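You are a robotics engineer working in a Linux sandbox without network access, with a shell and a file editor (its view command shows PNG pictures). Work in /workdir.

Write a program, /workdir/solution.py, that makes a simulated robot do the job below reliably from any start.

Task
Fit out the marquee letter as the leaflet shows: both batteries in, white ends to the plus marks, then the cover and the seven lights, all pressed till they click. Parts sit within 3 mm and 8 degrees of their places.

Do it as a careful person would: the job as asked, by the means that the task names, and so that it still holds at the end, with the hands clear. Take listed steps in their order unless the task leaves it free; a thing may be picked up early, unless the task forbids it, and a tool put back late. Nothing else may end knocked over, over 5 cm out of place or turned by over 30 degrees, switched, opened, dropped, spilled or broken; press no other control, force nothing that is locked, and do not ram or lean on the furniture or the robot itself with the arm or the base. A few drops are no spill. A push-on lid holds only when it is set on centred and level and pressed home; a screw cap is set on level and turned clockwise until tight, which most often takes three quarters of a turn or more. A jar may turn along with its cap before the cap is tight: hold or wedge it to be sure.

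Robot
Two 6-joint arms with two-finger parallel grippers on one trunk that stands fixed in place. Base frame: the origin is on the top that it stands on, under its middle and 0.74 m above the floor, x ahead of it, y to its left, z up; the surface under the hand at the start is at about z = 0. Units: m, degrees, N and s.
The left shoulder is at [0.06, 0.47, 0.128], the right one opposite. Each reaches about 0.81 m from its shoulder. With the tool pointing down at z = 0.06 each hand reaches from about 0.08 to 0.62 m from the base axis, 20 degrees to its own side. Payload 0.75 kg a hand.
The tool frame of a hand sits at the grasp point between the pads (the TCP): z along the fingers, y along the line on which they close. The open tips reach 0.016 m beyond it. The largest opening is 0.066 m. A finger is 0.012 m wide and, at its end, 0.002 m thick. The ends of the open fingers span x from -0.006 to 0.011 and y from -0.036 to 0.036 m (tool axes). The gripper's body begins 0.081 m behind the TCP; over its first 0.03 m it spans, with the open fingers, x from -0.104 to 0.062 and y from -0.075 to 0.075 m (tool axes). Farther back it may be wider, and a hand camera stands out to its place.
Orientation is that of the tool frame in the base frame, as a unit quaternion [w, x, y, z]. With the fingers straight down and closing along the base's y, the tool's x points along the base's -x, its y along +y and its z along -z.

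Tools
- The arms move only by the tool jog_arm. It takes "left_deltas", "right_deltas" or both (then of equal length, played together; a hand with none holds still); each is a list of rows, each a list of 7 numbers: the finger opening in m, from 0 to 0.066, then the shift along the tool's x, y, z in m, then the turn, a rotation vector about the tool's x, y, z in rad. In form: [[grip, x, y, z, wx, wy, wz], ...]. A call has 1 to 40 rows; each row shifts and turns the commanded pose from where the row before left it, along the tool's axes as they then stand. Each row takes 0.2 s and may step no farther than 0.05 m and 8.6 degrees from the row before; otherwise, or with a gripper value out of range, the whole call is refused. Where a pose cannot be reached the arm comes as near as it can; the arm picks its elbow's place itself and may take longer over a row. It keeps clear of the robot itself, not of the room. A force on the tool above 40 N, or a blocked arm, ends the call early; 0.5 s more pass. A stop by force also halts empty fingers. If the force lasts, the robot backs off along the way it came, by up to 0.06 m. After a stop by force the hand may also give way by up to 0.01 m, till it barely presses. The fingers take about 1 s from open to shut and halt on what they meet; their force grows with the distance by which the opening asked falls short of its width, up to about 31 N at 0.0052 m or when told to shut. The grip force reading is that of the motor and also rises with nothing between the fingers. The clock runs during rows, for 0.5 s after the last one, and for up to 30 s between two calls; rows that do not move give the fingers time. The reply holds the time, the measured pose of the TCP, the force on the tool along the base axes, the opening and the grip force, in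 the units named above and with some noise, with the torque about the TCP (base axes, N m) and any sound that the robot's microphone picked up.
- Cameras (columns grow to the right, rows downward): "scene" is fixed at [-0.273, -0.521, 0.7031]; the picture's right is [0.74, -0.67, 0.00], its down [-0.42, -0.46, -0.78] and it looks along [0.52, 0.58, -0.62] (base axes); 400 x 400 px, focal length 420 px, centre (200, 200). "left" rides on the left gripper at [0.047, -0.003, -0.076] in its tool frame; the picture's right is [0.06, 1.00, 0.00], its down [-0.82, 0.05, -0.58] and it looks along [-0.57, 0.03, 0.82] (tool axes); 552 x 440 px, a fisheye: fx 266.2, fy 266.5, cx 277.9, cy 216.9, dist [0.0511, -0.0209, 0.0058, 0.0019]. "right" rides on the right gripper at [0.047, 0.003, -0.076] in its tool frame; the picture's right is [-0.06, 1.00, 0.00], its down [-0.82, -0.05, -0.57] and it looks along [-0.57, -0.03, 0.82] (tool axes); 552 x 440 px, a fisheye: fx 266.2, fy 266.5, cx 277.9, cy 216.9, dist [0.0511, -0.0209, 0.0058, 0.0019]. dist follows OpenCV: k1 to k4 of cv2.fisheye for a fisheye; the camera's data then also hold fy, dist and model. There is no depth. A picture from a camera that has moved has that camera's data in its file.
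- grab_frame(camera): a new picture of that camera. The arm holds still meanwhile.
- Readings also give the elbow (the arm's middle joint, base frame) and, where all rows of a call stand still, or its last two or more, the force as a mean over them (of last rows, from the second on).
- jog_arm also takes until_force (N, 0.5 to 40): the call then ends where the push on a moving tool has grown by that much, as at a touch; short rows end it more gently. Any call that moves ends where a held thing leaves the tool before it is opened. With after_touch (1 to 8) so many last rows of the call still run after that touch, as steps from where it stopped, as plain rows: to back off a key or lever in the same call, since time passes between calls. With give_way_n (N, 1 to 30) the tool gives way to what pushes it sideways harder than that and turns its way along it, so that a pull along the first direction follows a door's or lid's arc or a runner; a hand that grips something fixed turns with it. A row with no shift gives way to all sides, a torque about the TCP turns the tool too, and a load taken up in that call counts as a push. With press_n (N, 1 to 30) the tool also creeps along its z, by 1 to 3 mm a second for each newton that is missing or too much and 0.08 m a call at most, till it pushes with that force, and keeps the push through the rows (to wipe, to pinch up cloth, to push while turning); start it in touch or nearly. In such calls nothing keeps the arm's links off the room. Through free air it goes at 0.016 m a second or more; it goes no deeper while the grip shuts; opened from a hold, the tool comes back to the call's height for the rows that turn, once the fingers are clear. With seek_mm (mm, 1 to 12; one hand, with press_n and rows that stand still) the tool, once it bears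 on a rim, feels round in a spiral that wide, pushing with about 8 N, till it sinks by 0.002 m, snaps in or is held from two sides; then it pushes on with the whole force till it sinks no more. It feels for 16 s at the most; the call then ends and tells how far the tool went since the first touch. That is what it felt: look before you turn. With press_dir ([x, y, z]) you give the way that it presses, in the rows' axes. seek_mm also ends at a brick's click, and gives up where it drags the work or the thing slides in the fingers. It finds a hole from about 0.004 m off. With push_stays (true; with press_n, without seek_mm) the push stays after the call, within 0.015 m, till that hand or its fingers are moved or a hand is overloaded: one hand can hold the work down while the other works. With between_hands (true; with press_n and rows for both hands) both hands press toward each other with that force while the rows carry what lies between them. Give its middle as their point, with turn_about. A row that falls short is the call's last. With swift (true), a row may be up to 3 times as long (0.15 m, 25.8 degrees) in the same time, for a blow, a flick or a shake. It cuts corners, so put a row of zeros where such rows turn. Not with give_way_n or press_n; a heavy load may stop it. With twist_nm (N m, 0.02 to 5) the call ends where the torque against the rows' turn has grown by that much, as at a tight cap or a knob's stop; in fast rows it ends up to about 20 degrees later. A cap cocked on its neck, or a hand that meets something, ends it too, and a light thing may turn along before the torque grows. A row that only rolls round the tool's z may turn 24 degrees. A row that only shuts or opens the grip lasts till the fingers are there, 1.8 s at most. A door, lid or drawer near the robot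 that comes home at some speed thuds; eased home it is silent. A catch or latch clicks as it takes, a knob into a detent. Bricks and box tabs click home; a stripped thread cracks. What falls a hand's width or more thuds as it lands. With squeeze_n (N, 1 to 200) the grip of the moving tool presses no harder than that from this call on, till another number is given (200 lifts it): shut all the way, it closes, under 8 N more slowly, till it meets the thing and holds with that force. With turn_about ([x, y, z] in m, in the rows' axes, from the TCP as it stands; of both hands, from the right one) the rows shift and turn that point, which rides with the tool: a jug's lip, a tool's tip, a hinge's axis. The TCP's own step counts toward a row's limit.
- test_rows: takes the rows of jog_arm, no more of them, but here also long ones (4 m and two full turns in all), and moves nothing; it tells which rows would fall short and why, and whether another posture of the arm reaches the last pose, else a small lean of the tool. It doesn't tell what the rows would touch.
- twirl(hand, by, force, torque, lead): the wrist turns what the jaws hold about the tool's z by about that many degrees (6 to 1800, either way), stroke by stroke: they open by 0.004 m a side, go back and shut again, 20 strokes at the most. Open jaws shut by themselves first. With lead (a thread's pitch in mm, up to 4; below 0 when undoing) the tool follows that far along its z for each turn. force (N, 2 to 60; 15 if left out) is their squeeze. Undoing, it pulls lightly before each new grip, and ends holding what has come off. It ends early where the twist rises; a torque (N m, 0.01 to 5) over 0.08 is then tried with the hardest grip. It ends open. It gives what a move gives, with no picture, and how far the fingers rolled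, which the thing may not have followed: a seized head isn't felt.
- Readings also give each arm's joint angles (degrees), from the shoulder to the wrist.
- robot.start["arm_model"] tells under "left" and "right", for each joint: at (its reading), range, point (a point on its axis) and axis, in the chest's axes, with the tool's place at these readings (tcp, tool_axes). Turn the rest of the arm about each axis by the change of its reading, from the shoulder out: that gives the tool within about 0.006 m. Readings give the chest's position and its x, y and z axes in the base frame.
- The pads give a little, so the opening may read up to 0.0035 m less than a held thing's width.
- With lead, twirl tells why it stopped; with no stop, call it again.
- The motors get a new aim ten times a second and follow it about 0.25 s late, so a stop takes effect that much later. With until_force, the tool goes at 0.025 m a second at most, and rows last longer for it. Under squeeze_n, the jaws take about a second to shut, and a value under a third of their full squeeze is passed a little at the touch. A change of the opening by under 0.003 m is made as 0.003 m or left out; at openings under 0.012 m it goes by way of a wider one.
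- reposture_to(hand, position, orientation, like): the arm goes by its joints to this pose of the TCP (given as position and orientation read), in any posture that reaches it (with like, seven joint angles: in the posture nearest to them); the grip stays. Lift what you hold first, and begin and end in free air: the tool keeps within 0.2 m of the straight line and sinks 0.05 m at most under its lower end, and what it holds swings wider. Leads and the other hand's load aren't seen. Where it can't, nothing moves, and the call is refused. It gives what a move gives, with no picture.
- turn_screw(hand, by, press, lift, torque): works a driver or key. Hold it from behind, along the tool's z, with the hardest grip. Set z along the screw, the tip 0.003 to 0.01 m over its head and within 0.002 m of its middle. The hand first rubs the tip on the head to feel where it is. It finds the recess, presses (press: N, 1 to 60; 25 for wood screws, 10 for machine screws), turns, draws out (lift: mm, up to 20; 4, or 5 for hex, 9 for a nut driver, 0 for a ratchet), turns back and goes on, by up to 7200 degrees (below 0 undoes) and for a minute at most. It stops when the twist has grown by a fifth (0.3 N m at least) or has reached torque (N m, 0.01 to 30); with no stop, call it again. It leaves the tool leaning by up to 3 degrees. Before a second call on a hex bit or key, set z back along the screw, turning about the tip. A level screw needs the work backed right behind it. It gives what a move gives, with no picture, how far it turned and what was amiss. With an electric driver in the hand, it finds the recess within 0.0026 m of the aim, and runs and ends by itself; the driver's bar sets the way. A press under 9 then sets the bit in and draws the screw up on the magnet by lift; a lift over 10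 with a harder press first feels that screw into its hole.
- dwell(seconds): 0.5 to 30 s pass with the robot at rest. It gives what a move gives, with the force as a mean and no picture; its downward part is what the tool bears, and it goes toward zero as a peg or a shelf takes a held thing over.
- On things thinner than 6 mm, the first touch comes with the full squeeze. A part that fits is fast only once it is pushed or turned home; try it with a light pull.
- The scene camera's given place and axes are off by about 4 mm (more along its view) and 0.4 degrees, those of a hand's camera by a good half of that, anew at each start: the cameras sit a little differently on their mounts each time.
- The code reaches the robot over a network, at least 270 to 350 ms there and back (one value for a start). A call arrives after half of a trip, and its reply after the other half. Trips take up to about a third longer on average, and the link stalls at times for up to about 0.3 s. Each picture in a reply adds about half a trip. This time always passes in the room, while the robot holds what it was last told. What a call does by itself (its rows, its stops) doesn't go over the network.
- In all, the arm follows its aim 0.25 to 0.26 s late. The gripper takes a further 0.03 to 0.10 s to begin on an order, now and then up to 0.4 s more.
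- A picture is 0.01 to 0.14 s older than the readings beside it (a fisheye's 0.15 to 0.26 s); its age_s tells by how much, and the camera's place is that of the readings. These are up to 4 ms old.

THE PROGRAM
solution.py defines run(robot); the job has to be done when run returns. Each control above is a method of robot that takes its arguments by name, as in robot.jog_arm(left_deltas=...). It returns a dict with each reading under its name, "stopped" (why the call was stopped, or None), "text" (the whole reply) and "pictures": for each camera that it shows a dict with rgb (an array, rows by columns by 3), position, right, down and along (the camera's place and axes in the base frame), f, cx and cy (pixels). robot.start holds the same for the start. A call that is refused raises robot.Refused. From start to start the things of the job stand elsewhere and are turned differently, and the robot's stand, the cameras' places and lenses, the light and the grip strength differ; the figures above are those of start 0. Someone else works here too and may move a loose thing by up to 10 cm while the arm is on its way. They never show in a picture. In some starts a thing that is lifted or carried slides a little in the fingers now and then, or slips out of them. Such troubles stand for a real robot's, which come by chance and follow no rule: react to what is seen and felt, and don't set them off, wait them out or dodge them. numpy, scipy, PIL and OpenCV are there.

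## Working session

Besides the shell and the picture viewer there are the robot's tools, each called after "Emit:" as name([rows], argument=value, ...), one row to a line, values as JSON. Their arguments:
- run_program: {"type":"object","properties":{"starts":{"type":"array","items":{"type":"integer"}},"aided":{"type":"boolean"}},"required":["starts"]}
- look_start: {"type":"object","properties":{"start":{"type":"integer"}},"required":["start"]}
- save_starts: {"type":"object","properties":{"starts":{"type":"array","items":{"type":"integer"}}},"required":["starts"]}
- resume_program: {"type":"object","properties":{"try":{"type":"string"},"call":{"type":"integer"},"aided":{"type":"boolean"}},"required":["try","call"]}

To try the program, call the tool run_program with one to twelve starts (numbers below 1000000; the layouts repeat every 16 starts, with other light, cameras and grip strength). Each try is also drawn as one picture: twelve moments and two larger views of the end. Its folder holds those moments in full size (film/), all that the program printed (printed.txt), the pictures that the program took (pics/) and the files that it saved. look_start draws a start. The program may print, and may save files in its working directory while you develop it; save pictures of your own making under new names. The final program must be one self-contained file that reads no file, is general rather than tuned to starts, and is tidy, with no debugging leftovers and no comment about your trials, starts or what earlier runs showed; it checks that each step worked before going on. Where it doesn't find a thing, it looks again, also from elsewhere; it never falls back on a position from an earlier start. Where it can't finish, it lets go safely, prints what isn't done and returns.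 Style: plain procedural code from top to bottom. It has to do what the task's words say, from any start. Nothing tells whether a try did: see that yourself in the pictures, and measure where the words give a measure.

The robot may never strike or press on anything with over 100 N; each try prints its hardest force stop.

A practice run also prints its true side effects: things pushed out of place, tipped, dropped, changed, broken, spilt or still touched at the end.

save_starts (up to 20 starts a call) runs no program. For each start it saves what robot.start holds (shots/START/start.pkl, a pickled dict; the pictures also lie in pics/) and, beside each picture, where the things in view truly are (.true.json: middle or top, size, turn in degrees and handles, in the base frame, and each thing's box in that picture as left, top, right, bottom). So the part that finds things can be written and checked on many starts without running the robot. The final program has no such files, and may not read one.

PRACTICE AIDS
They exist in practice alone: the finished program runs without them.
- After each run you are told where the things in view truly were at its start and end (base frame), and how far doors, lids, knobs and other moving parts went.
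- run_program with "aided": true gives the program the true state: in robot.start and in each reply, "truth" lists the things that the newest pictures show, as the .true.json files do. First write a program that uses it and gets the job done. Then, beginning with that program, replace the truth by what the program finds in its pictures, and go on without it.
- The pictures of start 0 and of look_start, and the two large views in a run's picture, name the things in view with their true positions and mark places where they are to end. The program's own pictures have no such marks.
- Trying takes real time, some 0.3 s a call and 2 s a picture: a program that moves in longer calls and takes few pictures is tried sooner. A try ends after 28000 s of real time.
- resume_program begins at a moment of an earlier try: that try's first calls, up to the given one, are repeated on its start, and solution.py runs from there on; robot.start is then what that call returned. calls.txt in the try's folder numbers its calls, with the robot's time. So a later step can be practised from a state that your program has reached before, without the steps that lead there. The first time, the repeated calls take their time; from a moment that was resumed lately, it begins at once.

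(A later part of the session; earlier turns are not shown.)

```bash
cd /workdir; ls; wc -l src/*.py dev/*.py; cat src/10_base.py
```

```text
dev
pics
runs
shots
show.py
solution.py
src
start0
v
   283 src/10_base.py
   204 src/20_letter.py
   124 src/30_parts.py
   202 src/40_room.py
   236 src/50_find.py
   149 src/60_plan.py
   179 src/70_handle.py
    77 src/80_run.py
    86 dev/ba.py
     6 dev/ed.py
    35 dev/err.py
    34 dev/harness.py
    59 dev/kin.py
    11 dev/lag.py
    33 dev/lag2.py
    23 dev/lag3.py
    27 dev/lag4.py
    19 dev/lag5.py
    10 dev/lag6.py
    16 dev/lag7.py
    18 dev/lag8.py
    46 dev/off.py
    12 dev/sum.py
    24 dev/t_find.py
    11 dev/t_hand.py
    22 dev/t_plan.py
    19 dev/t_truth.py
    24 dev/vis.py
    22 dev/x0.py
    57 dev/x1.py
    20 dev/x2.py
     9 dev/x3.py
    60 dev/x4.py
    12 dev/x5.py
     5 dev/x6.py
    37 dev/x7.py
     4 dev/x8.py
  2215 total
from types import SimpleNamespace

import cv2
import numpy as np
from scipy.ndimage import gaussian_filter1d, map_coordinates
from scipy.spatial.transform import Rotation

rad = np.radians
norm = np.linalg.norm
X, Y, Z = np.eye(3)
HANDS = ("left", "right")
S = SimpleNamespace()


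class Trouble(Exception):
    """A step did not work; the caller may try it again."""


# ---------------------------------------------------------------- poses (4 x 4 matrices)

def turn(vector):
    return cv2.Rodrigues(np.asarray(vector, float))[0]


def turn_of(matrix):
    return Rotation.from_matrix(matrix[:3, :3]).as_rotvec()


def pose(position=(0, 0, 0), axes=np.eye(3)):
    result = np.eye(4)
    result[:3, :3], result[:3, 3] = axes, position
    return result


def inverse(frame):
    return pose(-frame[:3, :3].T @ frame[:3, 3], frame[:3, :3].T)


def place(frame, points):
    return np.asarray(points) @ frame[:3, :3].T + frame[:3, 3]


def shifted(frame, offset):
    return pose(frame[:3, 3] + offset, frame[:3, :3])


def nudged(frame, step):
    """The frame shifted by step[:3] and turned about its own origin by step[3:]."""
    return pose(frame[:3, 3] + step[:3], turn(step[3:]) @ frame[:3, :3])


def difference(goal, frame):
    return np.r_[goal[:3, 3] - frame[:3, 3], turn_of(goal[:3, :3] @ frame[:3, :3].T)]


def unit(vector):
    return vector / (norm(vector, axis=-1, keepdims=True) + 1e-12)


def swing(start, end):
    """The least turn that takes one direction to another."""
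    axis = np.cross(start, end)
    return turn(unit(axis) * np.arctan2(norm(axis), start @ end))


def downward(yaw, pitch=0.0, roll=0.0):
    """Tool axes with the fingers down, in degrees; a positive pitch lowers the camera's side."""
    return turn(Z * rad(yaw)) @ np.diag([-1.0, 1.0, -1.0]) @ turn(-Y * rad(pitch)) @ turn(X * rad(roll))


# ---------------------------------------------------------------- the arms' kinematics

UPPER_ARM, FOREARM, HAND_LENGTH, ELBOW_OFFSET = 0.3059, 0.3, 0.1998, rad(11.23)
JOINT_LOW = rad([-170, -98, 24, -135, 14, -168])
JOINT_HIGH = rad([170, 66, 172, 135, 120, 168])
JOINT_PLAY = rad([0, 1.3, 0.8, 0, 0.15, 0])
JOINT_STIFFNESS = np.array([45.0, 230.0, 200.0, 25.0, 35.0, 10.0])
CAMERA = np.array([0.047, 0.0, -0.076])


def chain(hand, q):
    """The tool's pose, and a point and a direction for each joint's axis."""
    waist = turn(Z * q[0])
    shoulder = S.shoulder[hand]
    elbow = shoulder + waist @ turn(Y * (q[1] + ELBOW_OFFSET))[:, 2] * UPPER_ARM
    fore = waist @ turn(Y * (q[1] + q[2])) @ turn(Z * q[3])
    wrist = elbow + fore[:, 2] * FOREARM
    axes = fore @ turn(Y * q[4]) @ turn(Z * q[5])
    points = np.array([shoulder, shoulder, elbow, wrist, wrist, wrist])
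    directions = np.array([Z, waist[:, 1], waist[:, 1], fore[:, 2], fore[:, 1], axes[:, 2]])
    return pose(wrist + axes[:, 2] * HAND_LENGTH, axes), points, directions


def joints(hand, tool):
    """Joint angles for one tool pose or a stack of them; out of reach, the arm is stretched."""
    wrist = tool[..., :3, 3] - tool[..., :3, 2] * HAND_LENGTH - S.shoulder[hand]
    reach = np.clip(norm(wrist, axis=-1), 0.02, UPPER_ARM + FOREARM - 1e-6)
    waist = np.arctan2(wrist[..., 1], wrist[..., 0])
    lean = np.arctan2(np.hypot(wrist[..., 0], wrist[..., 1]), wrist[..., 2])
    upper = lean - np.arccos((UPPER_ARM ** 2 + reach ** 2 - FOREARM ** 2) / (2 * UPPER_ARM * reach))
    fore = lean + np.arccos((FOREARM ** 2 + reach ** 2 - UPPER_ARM ** 2) / (2 * FOREARM * reach))
    frame = Rotation.from_euler("ZY", np.stack([waist, fore], -1)).as_matrix()
    m = np.swapaxes(frame, -1, -2) @ tool[..., :3, :3]
    return np.stack([waist, upper - ELBOW_OFFSET, fore - upper + ELBOW_OFFSET,
                     np.arctan2(m[..., 1, 2], m[..., 0, 2]), np.arccos(np.clip(m[..., 2, 2], -1, 1)),
                     np.arctan2(m[..., 2, 1], -m[..., 2, 0])], -1)


def joint_margin(q):
    return np.minimum(q - JOINT_LOW, JOINT_HIGH - q).min(-1)


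def read_pose(hand):
    w, x, y, z = S.reply[hand + "_orientation"]
    return pose(S.reply[hand + "_position"], Rotation.from_quat([x, y, z, w]).as_matrix())


# ---------------------------------------------------------------- where the hands truly are
# Each arm has 19 errors: the shift and tilt of its foot, the zero of each joint, the sag of
# shoulder and elbow, and the shift and turn of its camera on the mount.

ARM_SPREAD = np.r_[[0.005] * 3, rad([0.7, 0.7, 1.5, 1.5, 1.5, 3, 3, 3, 0.4, 0.4]), [0.002] * 3, rad([0.25] * 3)]


def error_axes(hand, reading):
    """Point, direction and share of each turning error of the arm, from its foot outward."""
    _, points, directions = chain(hand, joints(hand, reading))
    levers = norm((reading[:3, 3] - reading[:3, 2] * 0.1 - points[1:3])[:, :2], axis=1) / 0.3 - 1
    foot = S.shoulder[hand]
    return [(3, foot, X, 1), (4, foot, Y, 1), (5, foot, Z, 1),
            (6, points[1], directions[1], 1), (11, points[1], directions[1], levers[0]),
            (7, points[2], directions[2], 1), (12, points[2], directions[2], levers[1]),
            (8, points[3], directions[3], 1), (9, points[4], directions[4], 1), (10, points[5], directions[5], 1)]


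def distortion(hand, reading):
    """The rigid motion that takes the hand from where it is read to where it is."""
    errors = S.errors[hand]
    motion = pose(errors[:3])
    for index, point, direction, share in error_axes(hand, reading):
        axes = turn(direction * errors[index] * share)
        motion = motion @ pose(point - axes @ point, axes)
    return motion


def true_pose(hand):
    reading = read_pose(hand)
    return distortion(hand, reading) @ reading


def reading_for(hand, goal):
    reading = goal
    for _ in range(4):
        reading = inverse(distortion(hand, reading)) @ goal
    return reading


def true_camera(view):
    errors = S.errors[view.hand]
    return distortion(view.hand, view.reading) @ view.read_camera @ pose(errors[13:16], turn(errors[16:]))


def true_tool(view):
    return distortion(view.hand, view.reading) @ view.reading


def calibrate():
    """Fit the letter's pose and both arms' errors to all the sightings of the letter."""
    count = len(ARM_SPREAD)
    spread = np.r_[1.0, 1.0, 1.0, ARM_SPREAD, ARM_SPREAD]
    for _ in range(4):
        normal = np.diag(spread ** -2.0)
        pull = -normal @ np.r_[0, 0, 0, S.errors["left"], S.errors["right"]]
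        for view in S.sightings:
            camera = true_camera(view)
            eye, first = camera[:3, 3], 3 + count * HANDS.index(view.hand)
            slopes = np.zeros((6, len(spread)))
            slopes[:2, :2] = -np.eye(2)
            slopes[:, 2] = -np.r_[np.cross(Z, eye - S.letter[:3, 3]), Z]
            slopes[:3, first:first + 3] = np.eye(3)
            for index, point, direction, share in error_axes(view.hand, view.reading):
                slopes[:, first + index] = np.r_[np.cross(direction, eye - point), direction] * share
            slopes[:3, first + 13:first + 16] = slopes[3:, first + 16:first + 19] = camera[:3, :3]
            miss = difference(S.letter @ view.seen_from, camera)
            weight = view.certainty / (1 + miss @ view.certainty @ miss / max(30.0, 3e4 / len(S.sightings) ** 3))
            normal += slopes.T @ weight @ slopes
            pull += slopes.T @ weight @ miss
        step = np.linalg.solve(normal, pull)
        S.letter = nudged(S.letter, np.r_[step[:2], 0, 0, 0, step[2]])
        S.errors = {"left": S.errors["left"] + step[3:3 + count], "right": S.errors["right"] + step[3 + count:]}


# ---------------------------------------------------------------- moving

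def listen(reply):
    S.sounds += [line for line in reply["text"].splitlines() if line.startswith("heard")]
    return reply


def play(hand, readings, rest=2, **options):
    """Shift the hand's aim as from each reading to the next, then hold still for some rows."""
    steps = [inverse(a) @ b for a, b in zip(readings, readings[1:])] + [np.eye(4)] * rest
    rows = [[float(v) for v in (S.opening[hand], *step[:3, 3], *turn_of(step))] for step in steps]
    for first in range(0, len(rows), 40):
        S.reply = listen(S.robot.jog_arm(**{hand + "_deltas": rows[first:first + 40]}, **options))
        note_reply()  #dev
        if S.held and S.held.hand == hand and S.reply[hand + "_gripper_width"] < S.held.grip - 0.003:
            kind, S.held = S.held.kind, None
            raise Trouble("the %s part slipped out of the fingers" % kind)
        if S.reply["stopped"]:
            return S.reply["stopped"]
    return None


def straight(start, end, stride=0.015):
    step = difference(end, start)
    count = int(max(norm(step[:3]) / stride, norm(step[3:]) / 0.13)) + 1
    return [nudged(start, step * i / count) for i in range(count + 1)]


def steer(hand, start, end):
    """Shift the hand's aim as from one set of joint angles to another nearby."""
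    return play(hand, straight(chain(hand, start)[0], chain(hand, end)[0]))


def back_off(hand, away):
    """Leave in a straight line, after turning the joints back through their play."""
    start = read_pose(hand)
    path = straight(start, reading_for(hand, shifted(true_pose(hand), away)), 0.01)
    lead = np.sign(joints(hand, path[1]) - joints(hand, start)) * JOINT_PLAY
    play(hand, straight(start, chain(hand, joints(hand, start) + lead)[0])
         + [chain(hand, joints(hand, frame) + lead)[0] for frame in path[1:]], rest=3)


def approach(hand, goal, away, tip=np.zeros(3)):
    """Bring a point of the tool to where the goal has it, in ever shorter steps; gives what is left to go.

    Only the first step turns the hand, as plain shifts are followed more exactly.
    """
    def left(share):
        return place(goal, tip) + away * share - place(true_pose(hand), tip)

    stopped = play(hand, straight(read_pose(hand), reading_for(hand, shifted(goal, away * 0.75))))
    trace = []  #dev
    for step, share in enumerate((0.5, 0.3, 0.16, 0.07, 0, 0, 0, 0, 0, 0)):
        if stopped:
            raise Trouble("the %s hand met something" % hand)
        if step > 4 and norm(left(0) * [1, 1, 0.5]) < 0.0009:
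            break
        stopped = play(hand, straight(read_pose(hand), shifted(read_pose(hand), left(share))))
    note('approach', step, fmt(-left(0), 1000), 'a%.1f' % np.degrees(norm(difference(goal, true_pose(hand))[3:])))  #dev
    return left(0)


def springs(hand):
    """How far each joint's aim must lead for each newton of downward push, and the hand's stiffness that way."""
    tool, points, directions = chain(hand, joints(hand, read_pose(hand)))
    torques = -np.cross(directions, tool[:3, 3] - points)[:, 2]
    return torques / JOINT_STIFFNESS, 1 / (torques ** 2 / JOINT_STIFFNESS).sum()


def push_down(hand, depth):
    """Push straight down by about this depth, harder step by step, till it snaps or jams; then stop pushing."""
    heard, step, start = len(S.sounds), 0.0025, read_pose(hand)
    aim, wanted, force, gone = joints(hand, start), 0.0, 0.0, 0.0
    trace = []  #dev
    while len(S.sounds) == heard and force < (22 if gone > 0.3 * depth else 9) and gone < depth + 0.005:
        lead, stiffness = springs(hand)
        force, wanted = max(0.0, wanted - gone) * stiffness, wanted + step
        last, aim = aim, joints(hand, shifted(start, -Z * (gone + step))) + lead * force
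        if steer(hand, last, aim):
            raise Trouble("the %s hand was stopped in a push" % hand)
        gone = start[2, 3] - read_pose(hand)[2, 3]
        trace.append('%.1f:%.0f' % ((depth - gone) * 1000, S.reply[hand + '_contact_force'][2]))  #dev
    note('push', ' '.join(trace), 'side', fmt((read_pose(hand) - start)[:2, 3], 1000), S.sounds[heard:])  #dev
    steer(hand, aim, joints(hand, shifted(start, -Z * gone)) - springs(hand)[0])
    return any("snap" in sound for sound in S.sounds[heard:])


def set_fingers(hand, opening):
    S.opening[hand] = opening
    play(hand, [], rest=4)
    return S.reply[hand + "_gripper_width"]
```

```bash
cd /workdir; cat src/20_letter.py src/30_parts.py
```

```text
# ---------------------------------------------------------------- pictures

def project(view, camera, points):
    local = (points - camera[:3, 3]) @ camera[:3, :3]
    off_axis = np.hypot(local[..., 0], local[..., 1]) + 1e-12
    angle = np.arctan2(off_axis, local[..., 2])
    radius = angle * np.polyval(view.lens, angle ** 2)
    return local[..., :2] * (radius / off_axis)[..., None] * view.focal + view.centre


def rays(view, camera, pixels):
    flat = (pixels - view.centre) / view.focal
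    radius = angle = norm(flat, axis=-1, keepdims=True)
    for _ in range(6):
        angle = radius / np.polyval(view.lens, angle ** 2)
    return np.concatenate([unit(flat) * np.sin(angle), np.cos(angle)], -1) @ camera[:3, :3].T


def sample(image, pixels, outside=0.0):
    if image.ndim == 3:
        return np.stack([sample(image[..., i], pixels, outside) for i in range(image.shape[2])], -1)
    return map_coordinates(image, [pixels[..., 1], pixels[..., 0]], np.float32, order=1, cval=outside)


def hidden(view, pixels):
    return sample(view.blind, pixels, 1.0) > 0


def channel(rgb, name):
    """A grey value in which things of the named colour, or of a given tone, stand out."""
    if not isinstance(name, str):
        unlike = rgb - name
        grey = unlike.mean(-1, keepdims=True)
        return -np.sqrt(16 + grey[..., 0] ** 2 + 3 * ((unlike - grey) ** 2).sum(-1))
    if name == "white":
        return rgb.min(-1)
    if name == "dark":
        return -np.maximum(2 * rgb[..., 2] - rgb[..., 0], rgb[..., 0])
    return rgb @ np.array({"red": (1, -0.5, -0.5), "pale": (0, 0.5, 0.5), "yellow": (0, 1, -1), "green": (-0.6, 1, -0.4),
                           "blue": (-0.5, -0.5, 1), "battery": (0.5, -1, 0.5)}[name], np.float32)


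def blind_spots(view):
    """The pixels that show the hand's own fingers, or nothing."""
    rows, columns = np.indices(view.rgb.shape[:2])
    blind = (np.hypot(columns - view.centre[0], rows - view.centre[1]) > 288).astype(np.uint8)
    camera = inverse(true_tool(view)) @ true_camera(view)
    for side in (-1, 1):
        for near, far in zip(FINGER, FINGER[1:]):
            corners = [(x, side * (view.width / 2 + y), z) for z, low, high, thick in (near, far)
                       for x in np.linspace(low, high, 4) for y in np.linspace(0, thick, 4)]
            outline = cv2.convexHull(project(view, camera, np.array(corners)).round().astype(np.int32))
            cv2.fillConvexPoly(blind, outline, 1)
    return cv2.dilate(blind, np.ones((7, 7), np.uint8))


def read_camera(picture):
    axes = Rotation.from_matrix(np.array([picture["right"], picture["down"], picture["along"]]).T).as_matrix()
    return pose(picture["position"], axes)


def look(hand):
    picture = listen(S.robot.grab_frame(camera=hand))["pictures"][hand]
    view = SimpleNamespace(hand=hand, reading=read_camera(picture) @ inverse(S.mount[hand]), read_camera=read_camera(picture),
                           width=S.reply[hand + "_gripper_width"], rgb=np.asarray(picture["rgb"], np.uint8),
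                           lens=np.r_[np.asarray(picture["dist"])[::-1], 1.0],
                           focal=np.array([picture["f"], picture["fy"]]), centre=np.array([picture["cx"], picture["cy"]]))
    view.blind = blind_spots(view)
    return view


def find_edges(view, colour, pixels, normals, reach, least):
    """Along each normal, the offset in pixels at which the colour rises most steeply."""
    offsets = np.arange(-reach - 2, reach + 2.01, 0.5)
    line = pixels[:, None] + normals[:, None] * offsets[:, None]
    rise = 2 * gaussian_filter1d(channel(sample(view.rgb, line), colour), 1.5, axis=1, order=1)
    unseen = hidden(view, line)
    rise[unseen] = 0
    rows, best = np.arange(len(pixels)), np.argmax(rise[:, 4:-4], 1) + 4
    before, peak, after = (rise[rows, best + i] for i in (-1, 0, 1))
    found = (peak > least) & (peak >= before) & (peak >= after)
    found &= ~(unseen[rows, best - 2] | unseen[rows, best + 2] | unseen[:, len(offsets) // 2])
    return offsets[best] + np.clip(0.25 * (before - after) / (before - 2 * peak + after - 1e-9), -0.5, 0.5), found


def image_normals(view, camera, points, inward, tangents):
    pixels = project(view, camera, points)
    along = unit(project(view, camera, points + tangents * 1e-4) - pixels)
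    normals = along[:, ::-1] * [-1, 1]
    side = ((project(view, camera, points + inward * 1e-4) - pixels) * normals).sum(1)
    return pixels, normals * np.sign(side)[:, None]


# ---------------------------------------------------------------- the letter

# A finger's sections: place along the tool's z, extent along x, thickness.
FINGER = [(0.016, -0.0045, 0.0075, 0.002), (-0.03, -0.01, 0.015, 0.021), (-0.055, -0.016, 0.031, 0.05),
          (-0.081, -0.016, 0.031, 0.05)]

# In the letter's frame: origin on the table under its middle, x from the battery box to the H's top.
BOARD_TOP, FACE_TOP, SOCKET_TOP, BOX_TOP = 0.011, 0.035, 0.045, 0.0565
FACE = np.array([(-0.049, -0.076), (0.117, -0.076), (0.117, -0.03), (0.056, -0.03), (0.056, 0.03), (0.117, 0.03),
                 (0.117, 0.076), (-0.049, 0.076), (-0.049, 0.03), (0.012, 0.03), (0.012, -0.03), (-0.049, -0.03)])
PLINTH = np.array([(-0.117, -0.092), (-0.049, -0.092), (-0.049, 0.092), (-0.117, 0.092)])
BOX_X = -0.0822
SOCKETS = [("blue", 0.034, 0.0), ("green", 0.034, 0.053), ("green", 0.034, -0.053), ("yellow", 0.094, 0.053),
           ("yellow", -0.026, 0.053), ("yellow", 0.094, -0.053), ("yellow", -0.026, -0.053)]


def border(corners, height, gap=0.005):
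    """Points along a polygon that runs anticlockwise, and the inward direction at each."""
    points, inward = [], []
    for a, b in zip(corners, np.roll(corners, -1, 0)):
        length, along = norm(b - a), unit(b - a)
        for distance in np.linspace(0.003, length - 0.003, max(2, int(length / gap))):
            points.append([*(a + along * distance), height])
            inward.append([-along[1], along[0], 0])
    return np.array(points), np.array(inward)


def letter_edges(eye, fine):
    """The letter's edges that show well from the eye: points, inward directions, and which are red."""
    points, inward = border(FACE, FACE_TOP)
    keep = points[:, 0] > -0.044
    parts = [(points[keep], inward[keep], True)]
    if fine:
        points, inward = border(PLINTH, FACE_TOP)
        keep = (abs(points[:, 1]) > 0.045) & ((unit(eye - points) * inward).sum(1) > 0.05)
        parts.append((points[keep], inward[keep], False))
        angles = np.arange(12) * np.pi / 6
        outward = np.c_[np.cos(angles), np.sin(angles), 0 * angles]
        for index, (_, x, y) in enumerate(SOCKETS):
            if index not in S.filled:
                parts.append(([x, y, SOCKET_TOP] + outward * 0.0039, outward, False))
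    return (np.vstack([part[0] for part in parts]), np.vstack([part[1] for part in parts]),
            np.concatenate([[part[2]] * len(part[0]) for part in parts]).astype(bool))


def sight_letter(view, camera, reaches=(12, 7, 4, 3, 2)):
    """Fit the camera's pose to the letter's edges and keep it as a sighting, if it fits well."""
    for reach in reaches:
        points, inward, is_red = letter_edges(place(inverse(S.letter), camera[:3, 3]), reach < 4)
        points, inward = place(S.letter, points), inward @ S.letter[:3, :3].T
        pixels, normals = image_normals(view, camera, points, inward, np.cross(inward, Z))
        offsets, found = np.where(is_red, find_edges(view, "red", pixels, normals, reach, 9),
                                  find_edges(view, "pale", pixels, normals, reach, 9))
        targets = pixels + normals * offsets[:, None]
        for iteration in range(4):
            now = project(view, camera, points)
            miss = ((targets - now) * normals).sum(1)
            slopes = np.stack([((project(view, nudged(camera, e * 1e-5), points) - now) * normals).sum(1) / 1e-5
                               for e in np.eye(6)], 1)
            scale = max(0.4, reach / 4 / (1 + iteration))
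            weights = found / (scale ** 2 + miss ** 2)
            normal = slopes.T @ (slopes * weights[:, None])
            damping = np.diag(np.r_[[0.002] * 3, [0.05] * 3] ** -2.0) * (10 if reach > 10 else 0.01)
            camera = nudged(camera, np.linalg.solve(normal + damping, slopes.T @ (weights * miss)))
    fits = (found > 0) & (abs(miss) < 0.6)
    if fits.sum() < max(70, 0.55 * (~hidden(view, pixels)).sum()):
        return False
    doubt = np.linalg.inv(normal / 2 + damping) + np.diag(np.r_[[0.0002] * 3, rad([0.04] * 3)] ** 2)
    S.sightings.append(SimpleNamespace(hand=view.hand, reading=view.reading, read_camera=view.read_camera,
                                       seen_from=inverse(S.letter) @ camera, certainty=np.linalg.inv(doubt)))
    calibrate()
    return True


def table_cells(cell):
    """Points all over the table: rows run along x, columns along y."""
    return np.stack(np.meshgrid(np.arange(-0.1, 0.62, cell), np.arange(-0.56, 0.56, cell), [0.0], indexing="ij"), -1)[:, :, 0]


def colours_at(view, points):
    """The colours that the picture has at the points, and which of them it shows."""
    pixels = project(view, true_camera(view), points)
    return sample(view.rgb, pixels), ~hidden(view, pixels)


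def spot_letter(view):
    """The letter's rough pose: the best match of its red face, with the paler end as the plinth."""
    cell, size = 0.003, 101
    cells = table_cells(cell)
    rgb, seen = colours_at(view, cells + Z * FACE_TOP)
    red = ((channel(rgb, "red") > 0.5 * rgb[..., 0] + 8) & seen).astype(np.float32)
    best, guess = 0.5, None
    for yaw in rad(np.arange(0, 180, 4)):
        face = np.zeros((size, size), np.float32)
        corners = (FACE @ turn(Z * yaw)[:2, :2].T / cell + size // 2).round().astype(np.int32)
        cv2.fillPoly(face, [corners[:, ::-1].copy()], 1.0)
        score = cv2.filter2D(red, -1, 2 * face - cv2.dilate(face, np.ones((11, 11)))) / face.sum()
        where = np.unravel_index(score.argmax(), score.shape)
        if score[where] > best:
            best, guess = score[where], pose(cells[where], turn(Z * yaw))
    if guess is None:
        return None
    guesses = [guess, guess @ pose(X * 2 * SOCKETS[0][1], turn(Z * np.pi))]
    strip = np.array([(x, y, FACE_TOP) for x in np.linspace(-0.066, -0.054, 4) for y in np.linspace(-0.084, 0.084, 40) if abs(y) > 0.044])
    rgb, seen = colours_at(view, np.array([place(frame, strip) for frame in guesses]))
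    if seen.sum(1).min() < 20:
        return None
    ends = [np.median(channel(rgb[i][seen[i]], "white")) for i in range(2)]
    return guesses[np.argmax(ends)] if max(ends) > 1.2 * min(ends) else None


# ---------------------------------------------------------------- the parts
# A light's frame is at the globe's middle with z along the stem, a battery's at its middle with z to
# the white end, the cover's at the middle of the plate's top with z up and x along the handle.

KINDS = ("battery", "cover", "blue", "green", "yellow")
GLOBE, COLLAR, COLLAR_END, STEM, STEM_END, STEM_ROUNDING = 0.0105, 0.007, 0.0177, 0.0039, 0.0275, 0.0039
CELL, CELL_HALF, CELL_BAND = 0.007, 0.0245, 0.0105
PLATE, PLATE_TOP, HANDLE, HANDLE_TOP = np.array([0.034, 0.029]), 0.007, np.array([0.015, 0.006]), 0.012


def arc(middle, radius, first, second, angles):
    """Points on a circle, with the inward direction and the tangent at each."""
    outward = np.cos(angles)[:, None] * first + np.sin(angles)[:, None] * second
    return middle + radius * outward, -outward, np.cross(np.cross(first, second), outward)


def ball_outline(middle, radius, eye, angles):
    """A ball's outline as seen from the eye; angle 0 is on the side to which z points."""
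    sight, share = unit(eye - middle), radius / norm(eye - middle)
    side = unit(np.cross(sight, Z))
    return arc(middle + sight * radius * share, radius * np.sqrt(1 - share ** 2), np.cross(side, sight), side, angles)


def rod_outline(radius, stations, eye):
    """The two flanks of a rod along z, as seen from the eye."""
    toward = unit(eye * [1, 1, 0])
    grazing = np.arccos(min(1.0, radius / (norm(eye[:2]) + 1e-9)))
    points, inward, _ = arc(0, radius, toward, np.cross(Z, toward), np.repeat([-grazing, grazing], len(stations)))
    return points + np.tile(stations, 2)[:, None] * Z, inward, np.tile(Z, (len(points), 1))


def rim_outline(radius, station, facing, eye, angles):
    """The rim of a rod's end that faces along z (1) or against it (-1), where it bounds the rod."""
    near = unit(eye * [1, 1, 0]) * (-1 if (eye[2] - station) * facing > 0 else 1)
    points, _, tangents = arc(station * Z, radius, near, np.cross(Z, near), angles)
    return points, np.tile(-facing * Z, (len(points), 1)), tangents


def chosen(outline, keep):
    return tuple(array[keep] for array in outline)


def behind_ball(points, middle, radius, eye):
    sight = unit(points - eye)
    return norm(np.cross(middle - eye, sight), axis=-1) < radius


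def light_outline(kind, eye):
    globe = ball_outline(np.zeros(3), GLOBE - 0.0003, eye, rad(np.arange(0, 360, 10)))
    if unit(eye)[2] > -0.55:
        globe = chosen(globe, ~behind_ball(globe[0], Z * 0.009, COLLAR * 1.15, eye)
                       & ~(behind_ball(globe[0], Z * 0.019, COLLAR * 1.15, eye)))
    white = [rod_outline(COLLAR, np.linspace(0.0105, COLLAR_END - 0.001, 6), eye),
             rim_outline(COLLAR, COLLAR_END, 1, eye, rad([-58, -48, 48, 58]))]
    points, inward, tangents = ball_outline(Z * (STEM_END - STEM_ROUNDING), STEM_ROUNDING, eye, rad(np.arange(-45, 46, 15)))
    tip = [rod_outline(STEM, np.linspace(COLLAR_END + 0.0015, STEM_END - 0.003, 4), eye),
           (points - unit(inward * [1, 1, 0]) * (STEM - STEM_ROUNDING), inward, tangents)]
    white += [chosen(part, ~behind_ball(part[0], Z * (COLLAR_END - 0.006), COLLAR, eye)) for part in tip]
    white = [chosen(part, ~behind_ball(part[0], np.zeros(3), GLOBE + 0.0007, eye)) for part in white]
    return [(kind, globe)] + [("white", part) for part in white]


def battery_outline(kind, eye):
    angles = rad(np.arange(-50, 51, 20))
    near = unit(eye * [1, 1, 0])
    band = arc(CELL_BAND * Z, CELL, near, np.cross(Z, near), angles)
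    return [(kind, rod_outline(CELL, np.linspace(-CELL_HALF + 0.002, CELL_BAND - 0.002, 14), eye)),
            (kind, rim_outline(CELL, -CELL_HALF, -1, eye, angles)),
            (kind, (band[0], np.tile(-Z, (len(angles), 1)), band[2])),
            ("white", rod_outline(CELL, np.linspace(CELL_BAND + 0.002, CELL_HALF - 0.002, 6), eye))]


def rectangle(half):
    return half * np.array([(-1, -1), (1, -1), (1, 1), (-1, 1)])


def cover_outline(kind, eye):
    points, inward = border(rectangle(PLATE), 0.0, 0.003)
    points[((eye - points) * inward).sum(1) < 0, 2] = -0.0015
    return [("dark", (points, inward, np.cross(inward, Z)))]


def outline(kind, eye):
    return {"battery": battery_outline, "cover": cover_outline}.get(kind, light_outline)(kind, eye)


def white_tone(kind, frame, view, camera):
    """The colour that a part's white end has in this picture; in the shade it is grey or brown."""
    stations = np.linspace(0.013, 0.022, 7) if kind == "battery" else np.linspace(0.013, 0.024, 7)
    return np.median(sample(view.rgb, project(view, camera, place(frame, stations[:, None] * Z))), 0)


def fit_part(kind, frame, shots, spread, reaches=(6, 4, 2.5, 2), only=None, shaded=False):
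    """Fit a part's frame to its outline in the shots, each a view and its camera's pose.

    The spread tells how far the frame may be off. Gives the frame and the share of edges that fit.
    """
    guess, blur, prior = frame, 0.0, np.diag(np.r_[spread, 0.3] ** -2.0)
    for reach in reaches:
        edges, expected = [], 0
        for view, camera in shots:
            for name, (points, inward, tangents) in outline(kind, place(inverse(frame), camera[:3, 3])):
                if len(points) and only in (None, name):
                    axes = frame[:3, :3].T
                    pixels, normals = image_normals(view, camera, place(frame, points), inward @ axes, tangents @ axes)
                    colour = white_tone(kind, frame, view, camera) if shaded and name == "white" else name
                    offsets, found = find_edges(view, colour, pixels, normals, reach, 3.5)
                    expected += (~hidden(view, pixels)).sum()
                    edges.append((view, camera, points[found], normals[found], (pixels + normals * offsets[:, None])[found]))

        def misses(trial):
            return np.concatenate([((targets - project(view, camera, place(trial, points))) * normals).sum(1)
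                                   for view, camera, points, normals, targets in edges]) - blur

        for iteration in range(3):
            miss = misses(frame)
            slopes = np.stack([(miss - misses(nudged(frame, e * 1e-5))) / 1e-5 for e in np.eye(6)] + [np.ones_like(miss)], 1)
            weights = 0.3 / (max(0.5, reach / 3 / (1 + iteration)) ** 2 + miss ** 2)
            step = np.linalg.solve(slopes.T @ (slopes * weights[:, None]) + prior,
                                   slopes.T @ (weights * miss) + prior @ np.r_[difference(guess, frame), -blur])
            frame, blur = nudged(frame, step[:6]), blur + step[6]
    return frame, (abs(misses(frame)) < 0.9).sum() / max(expected, 20)
```

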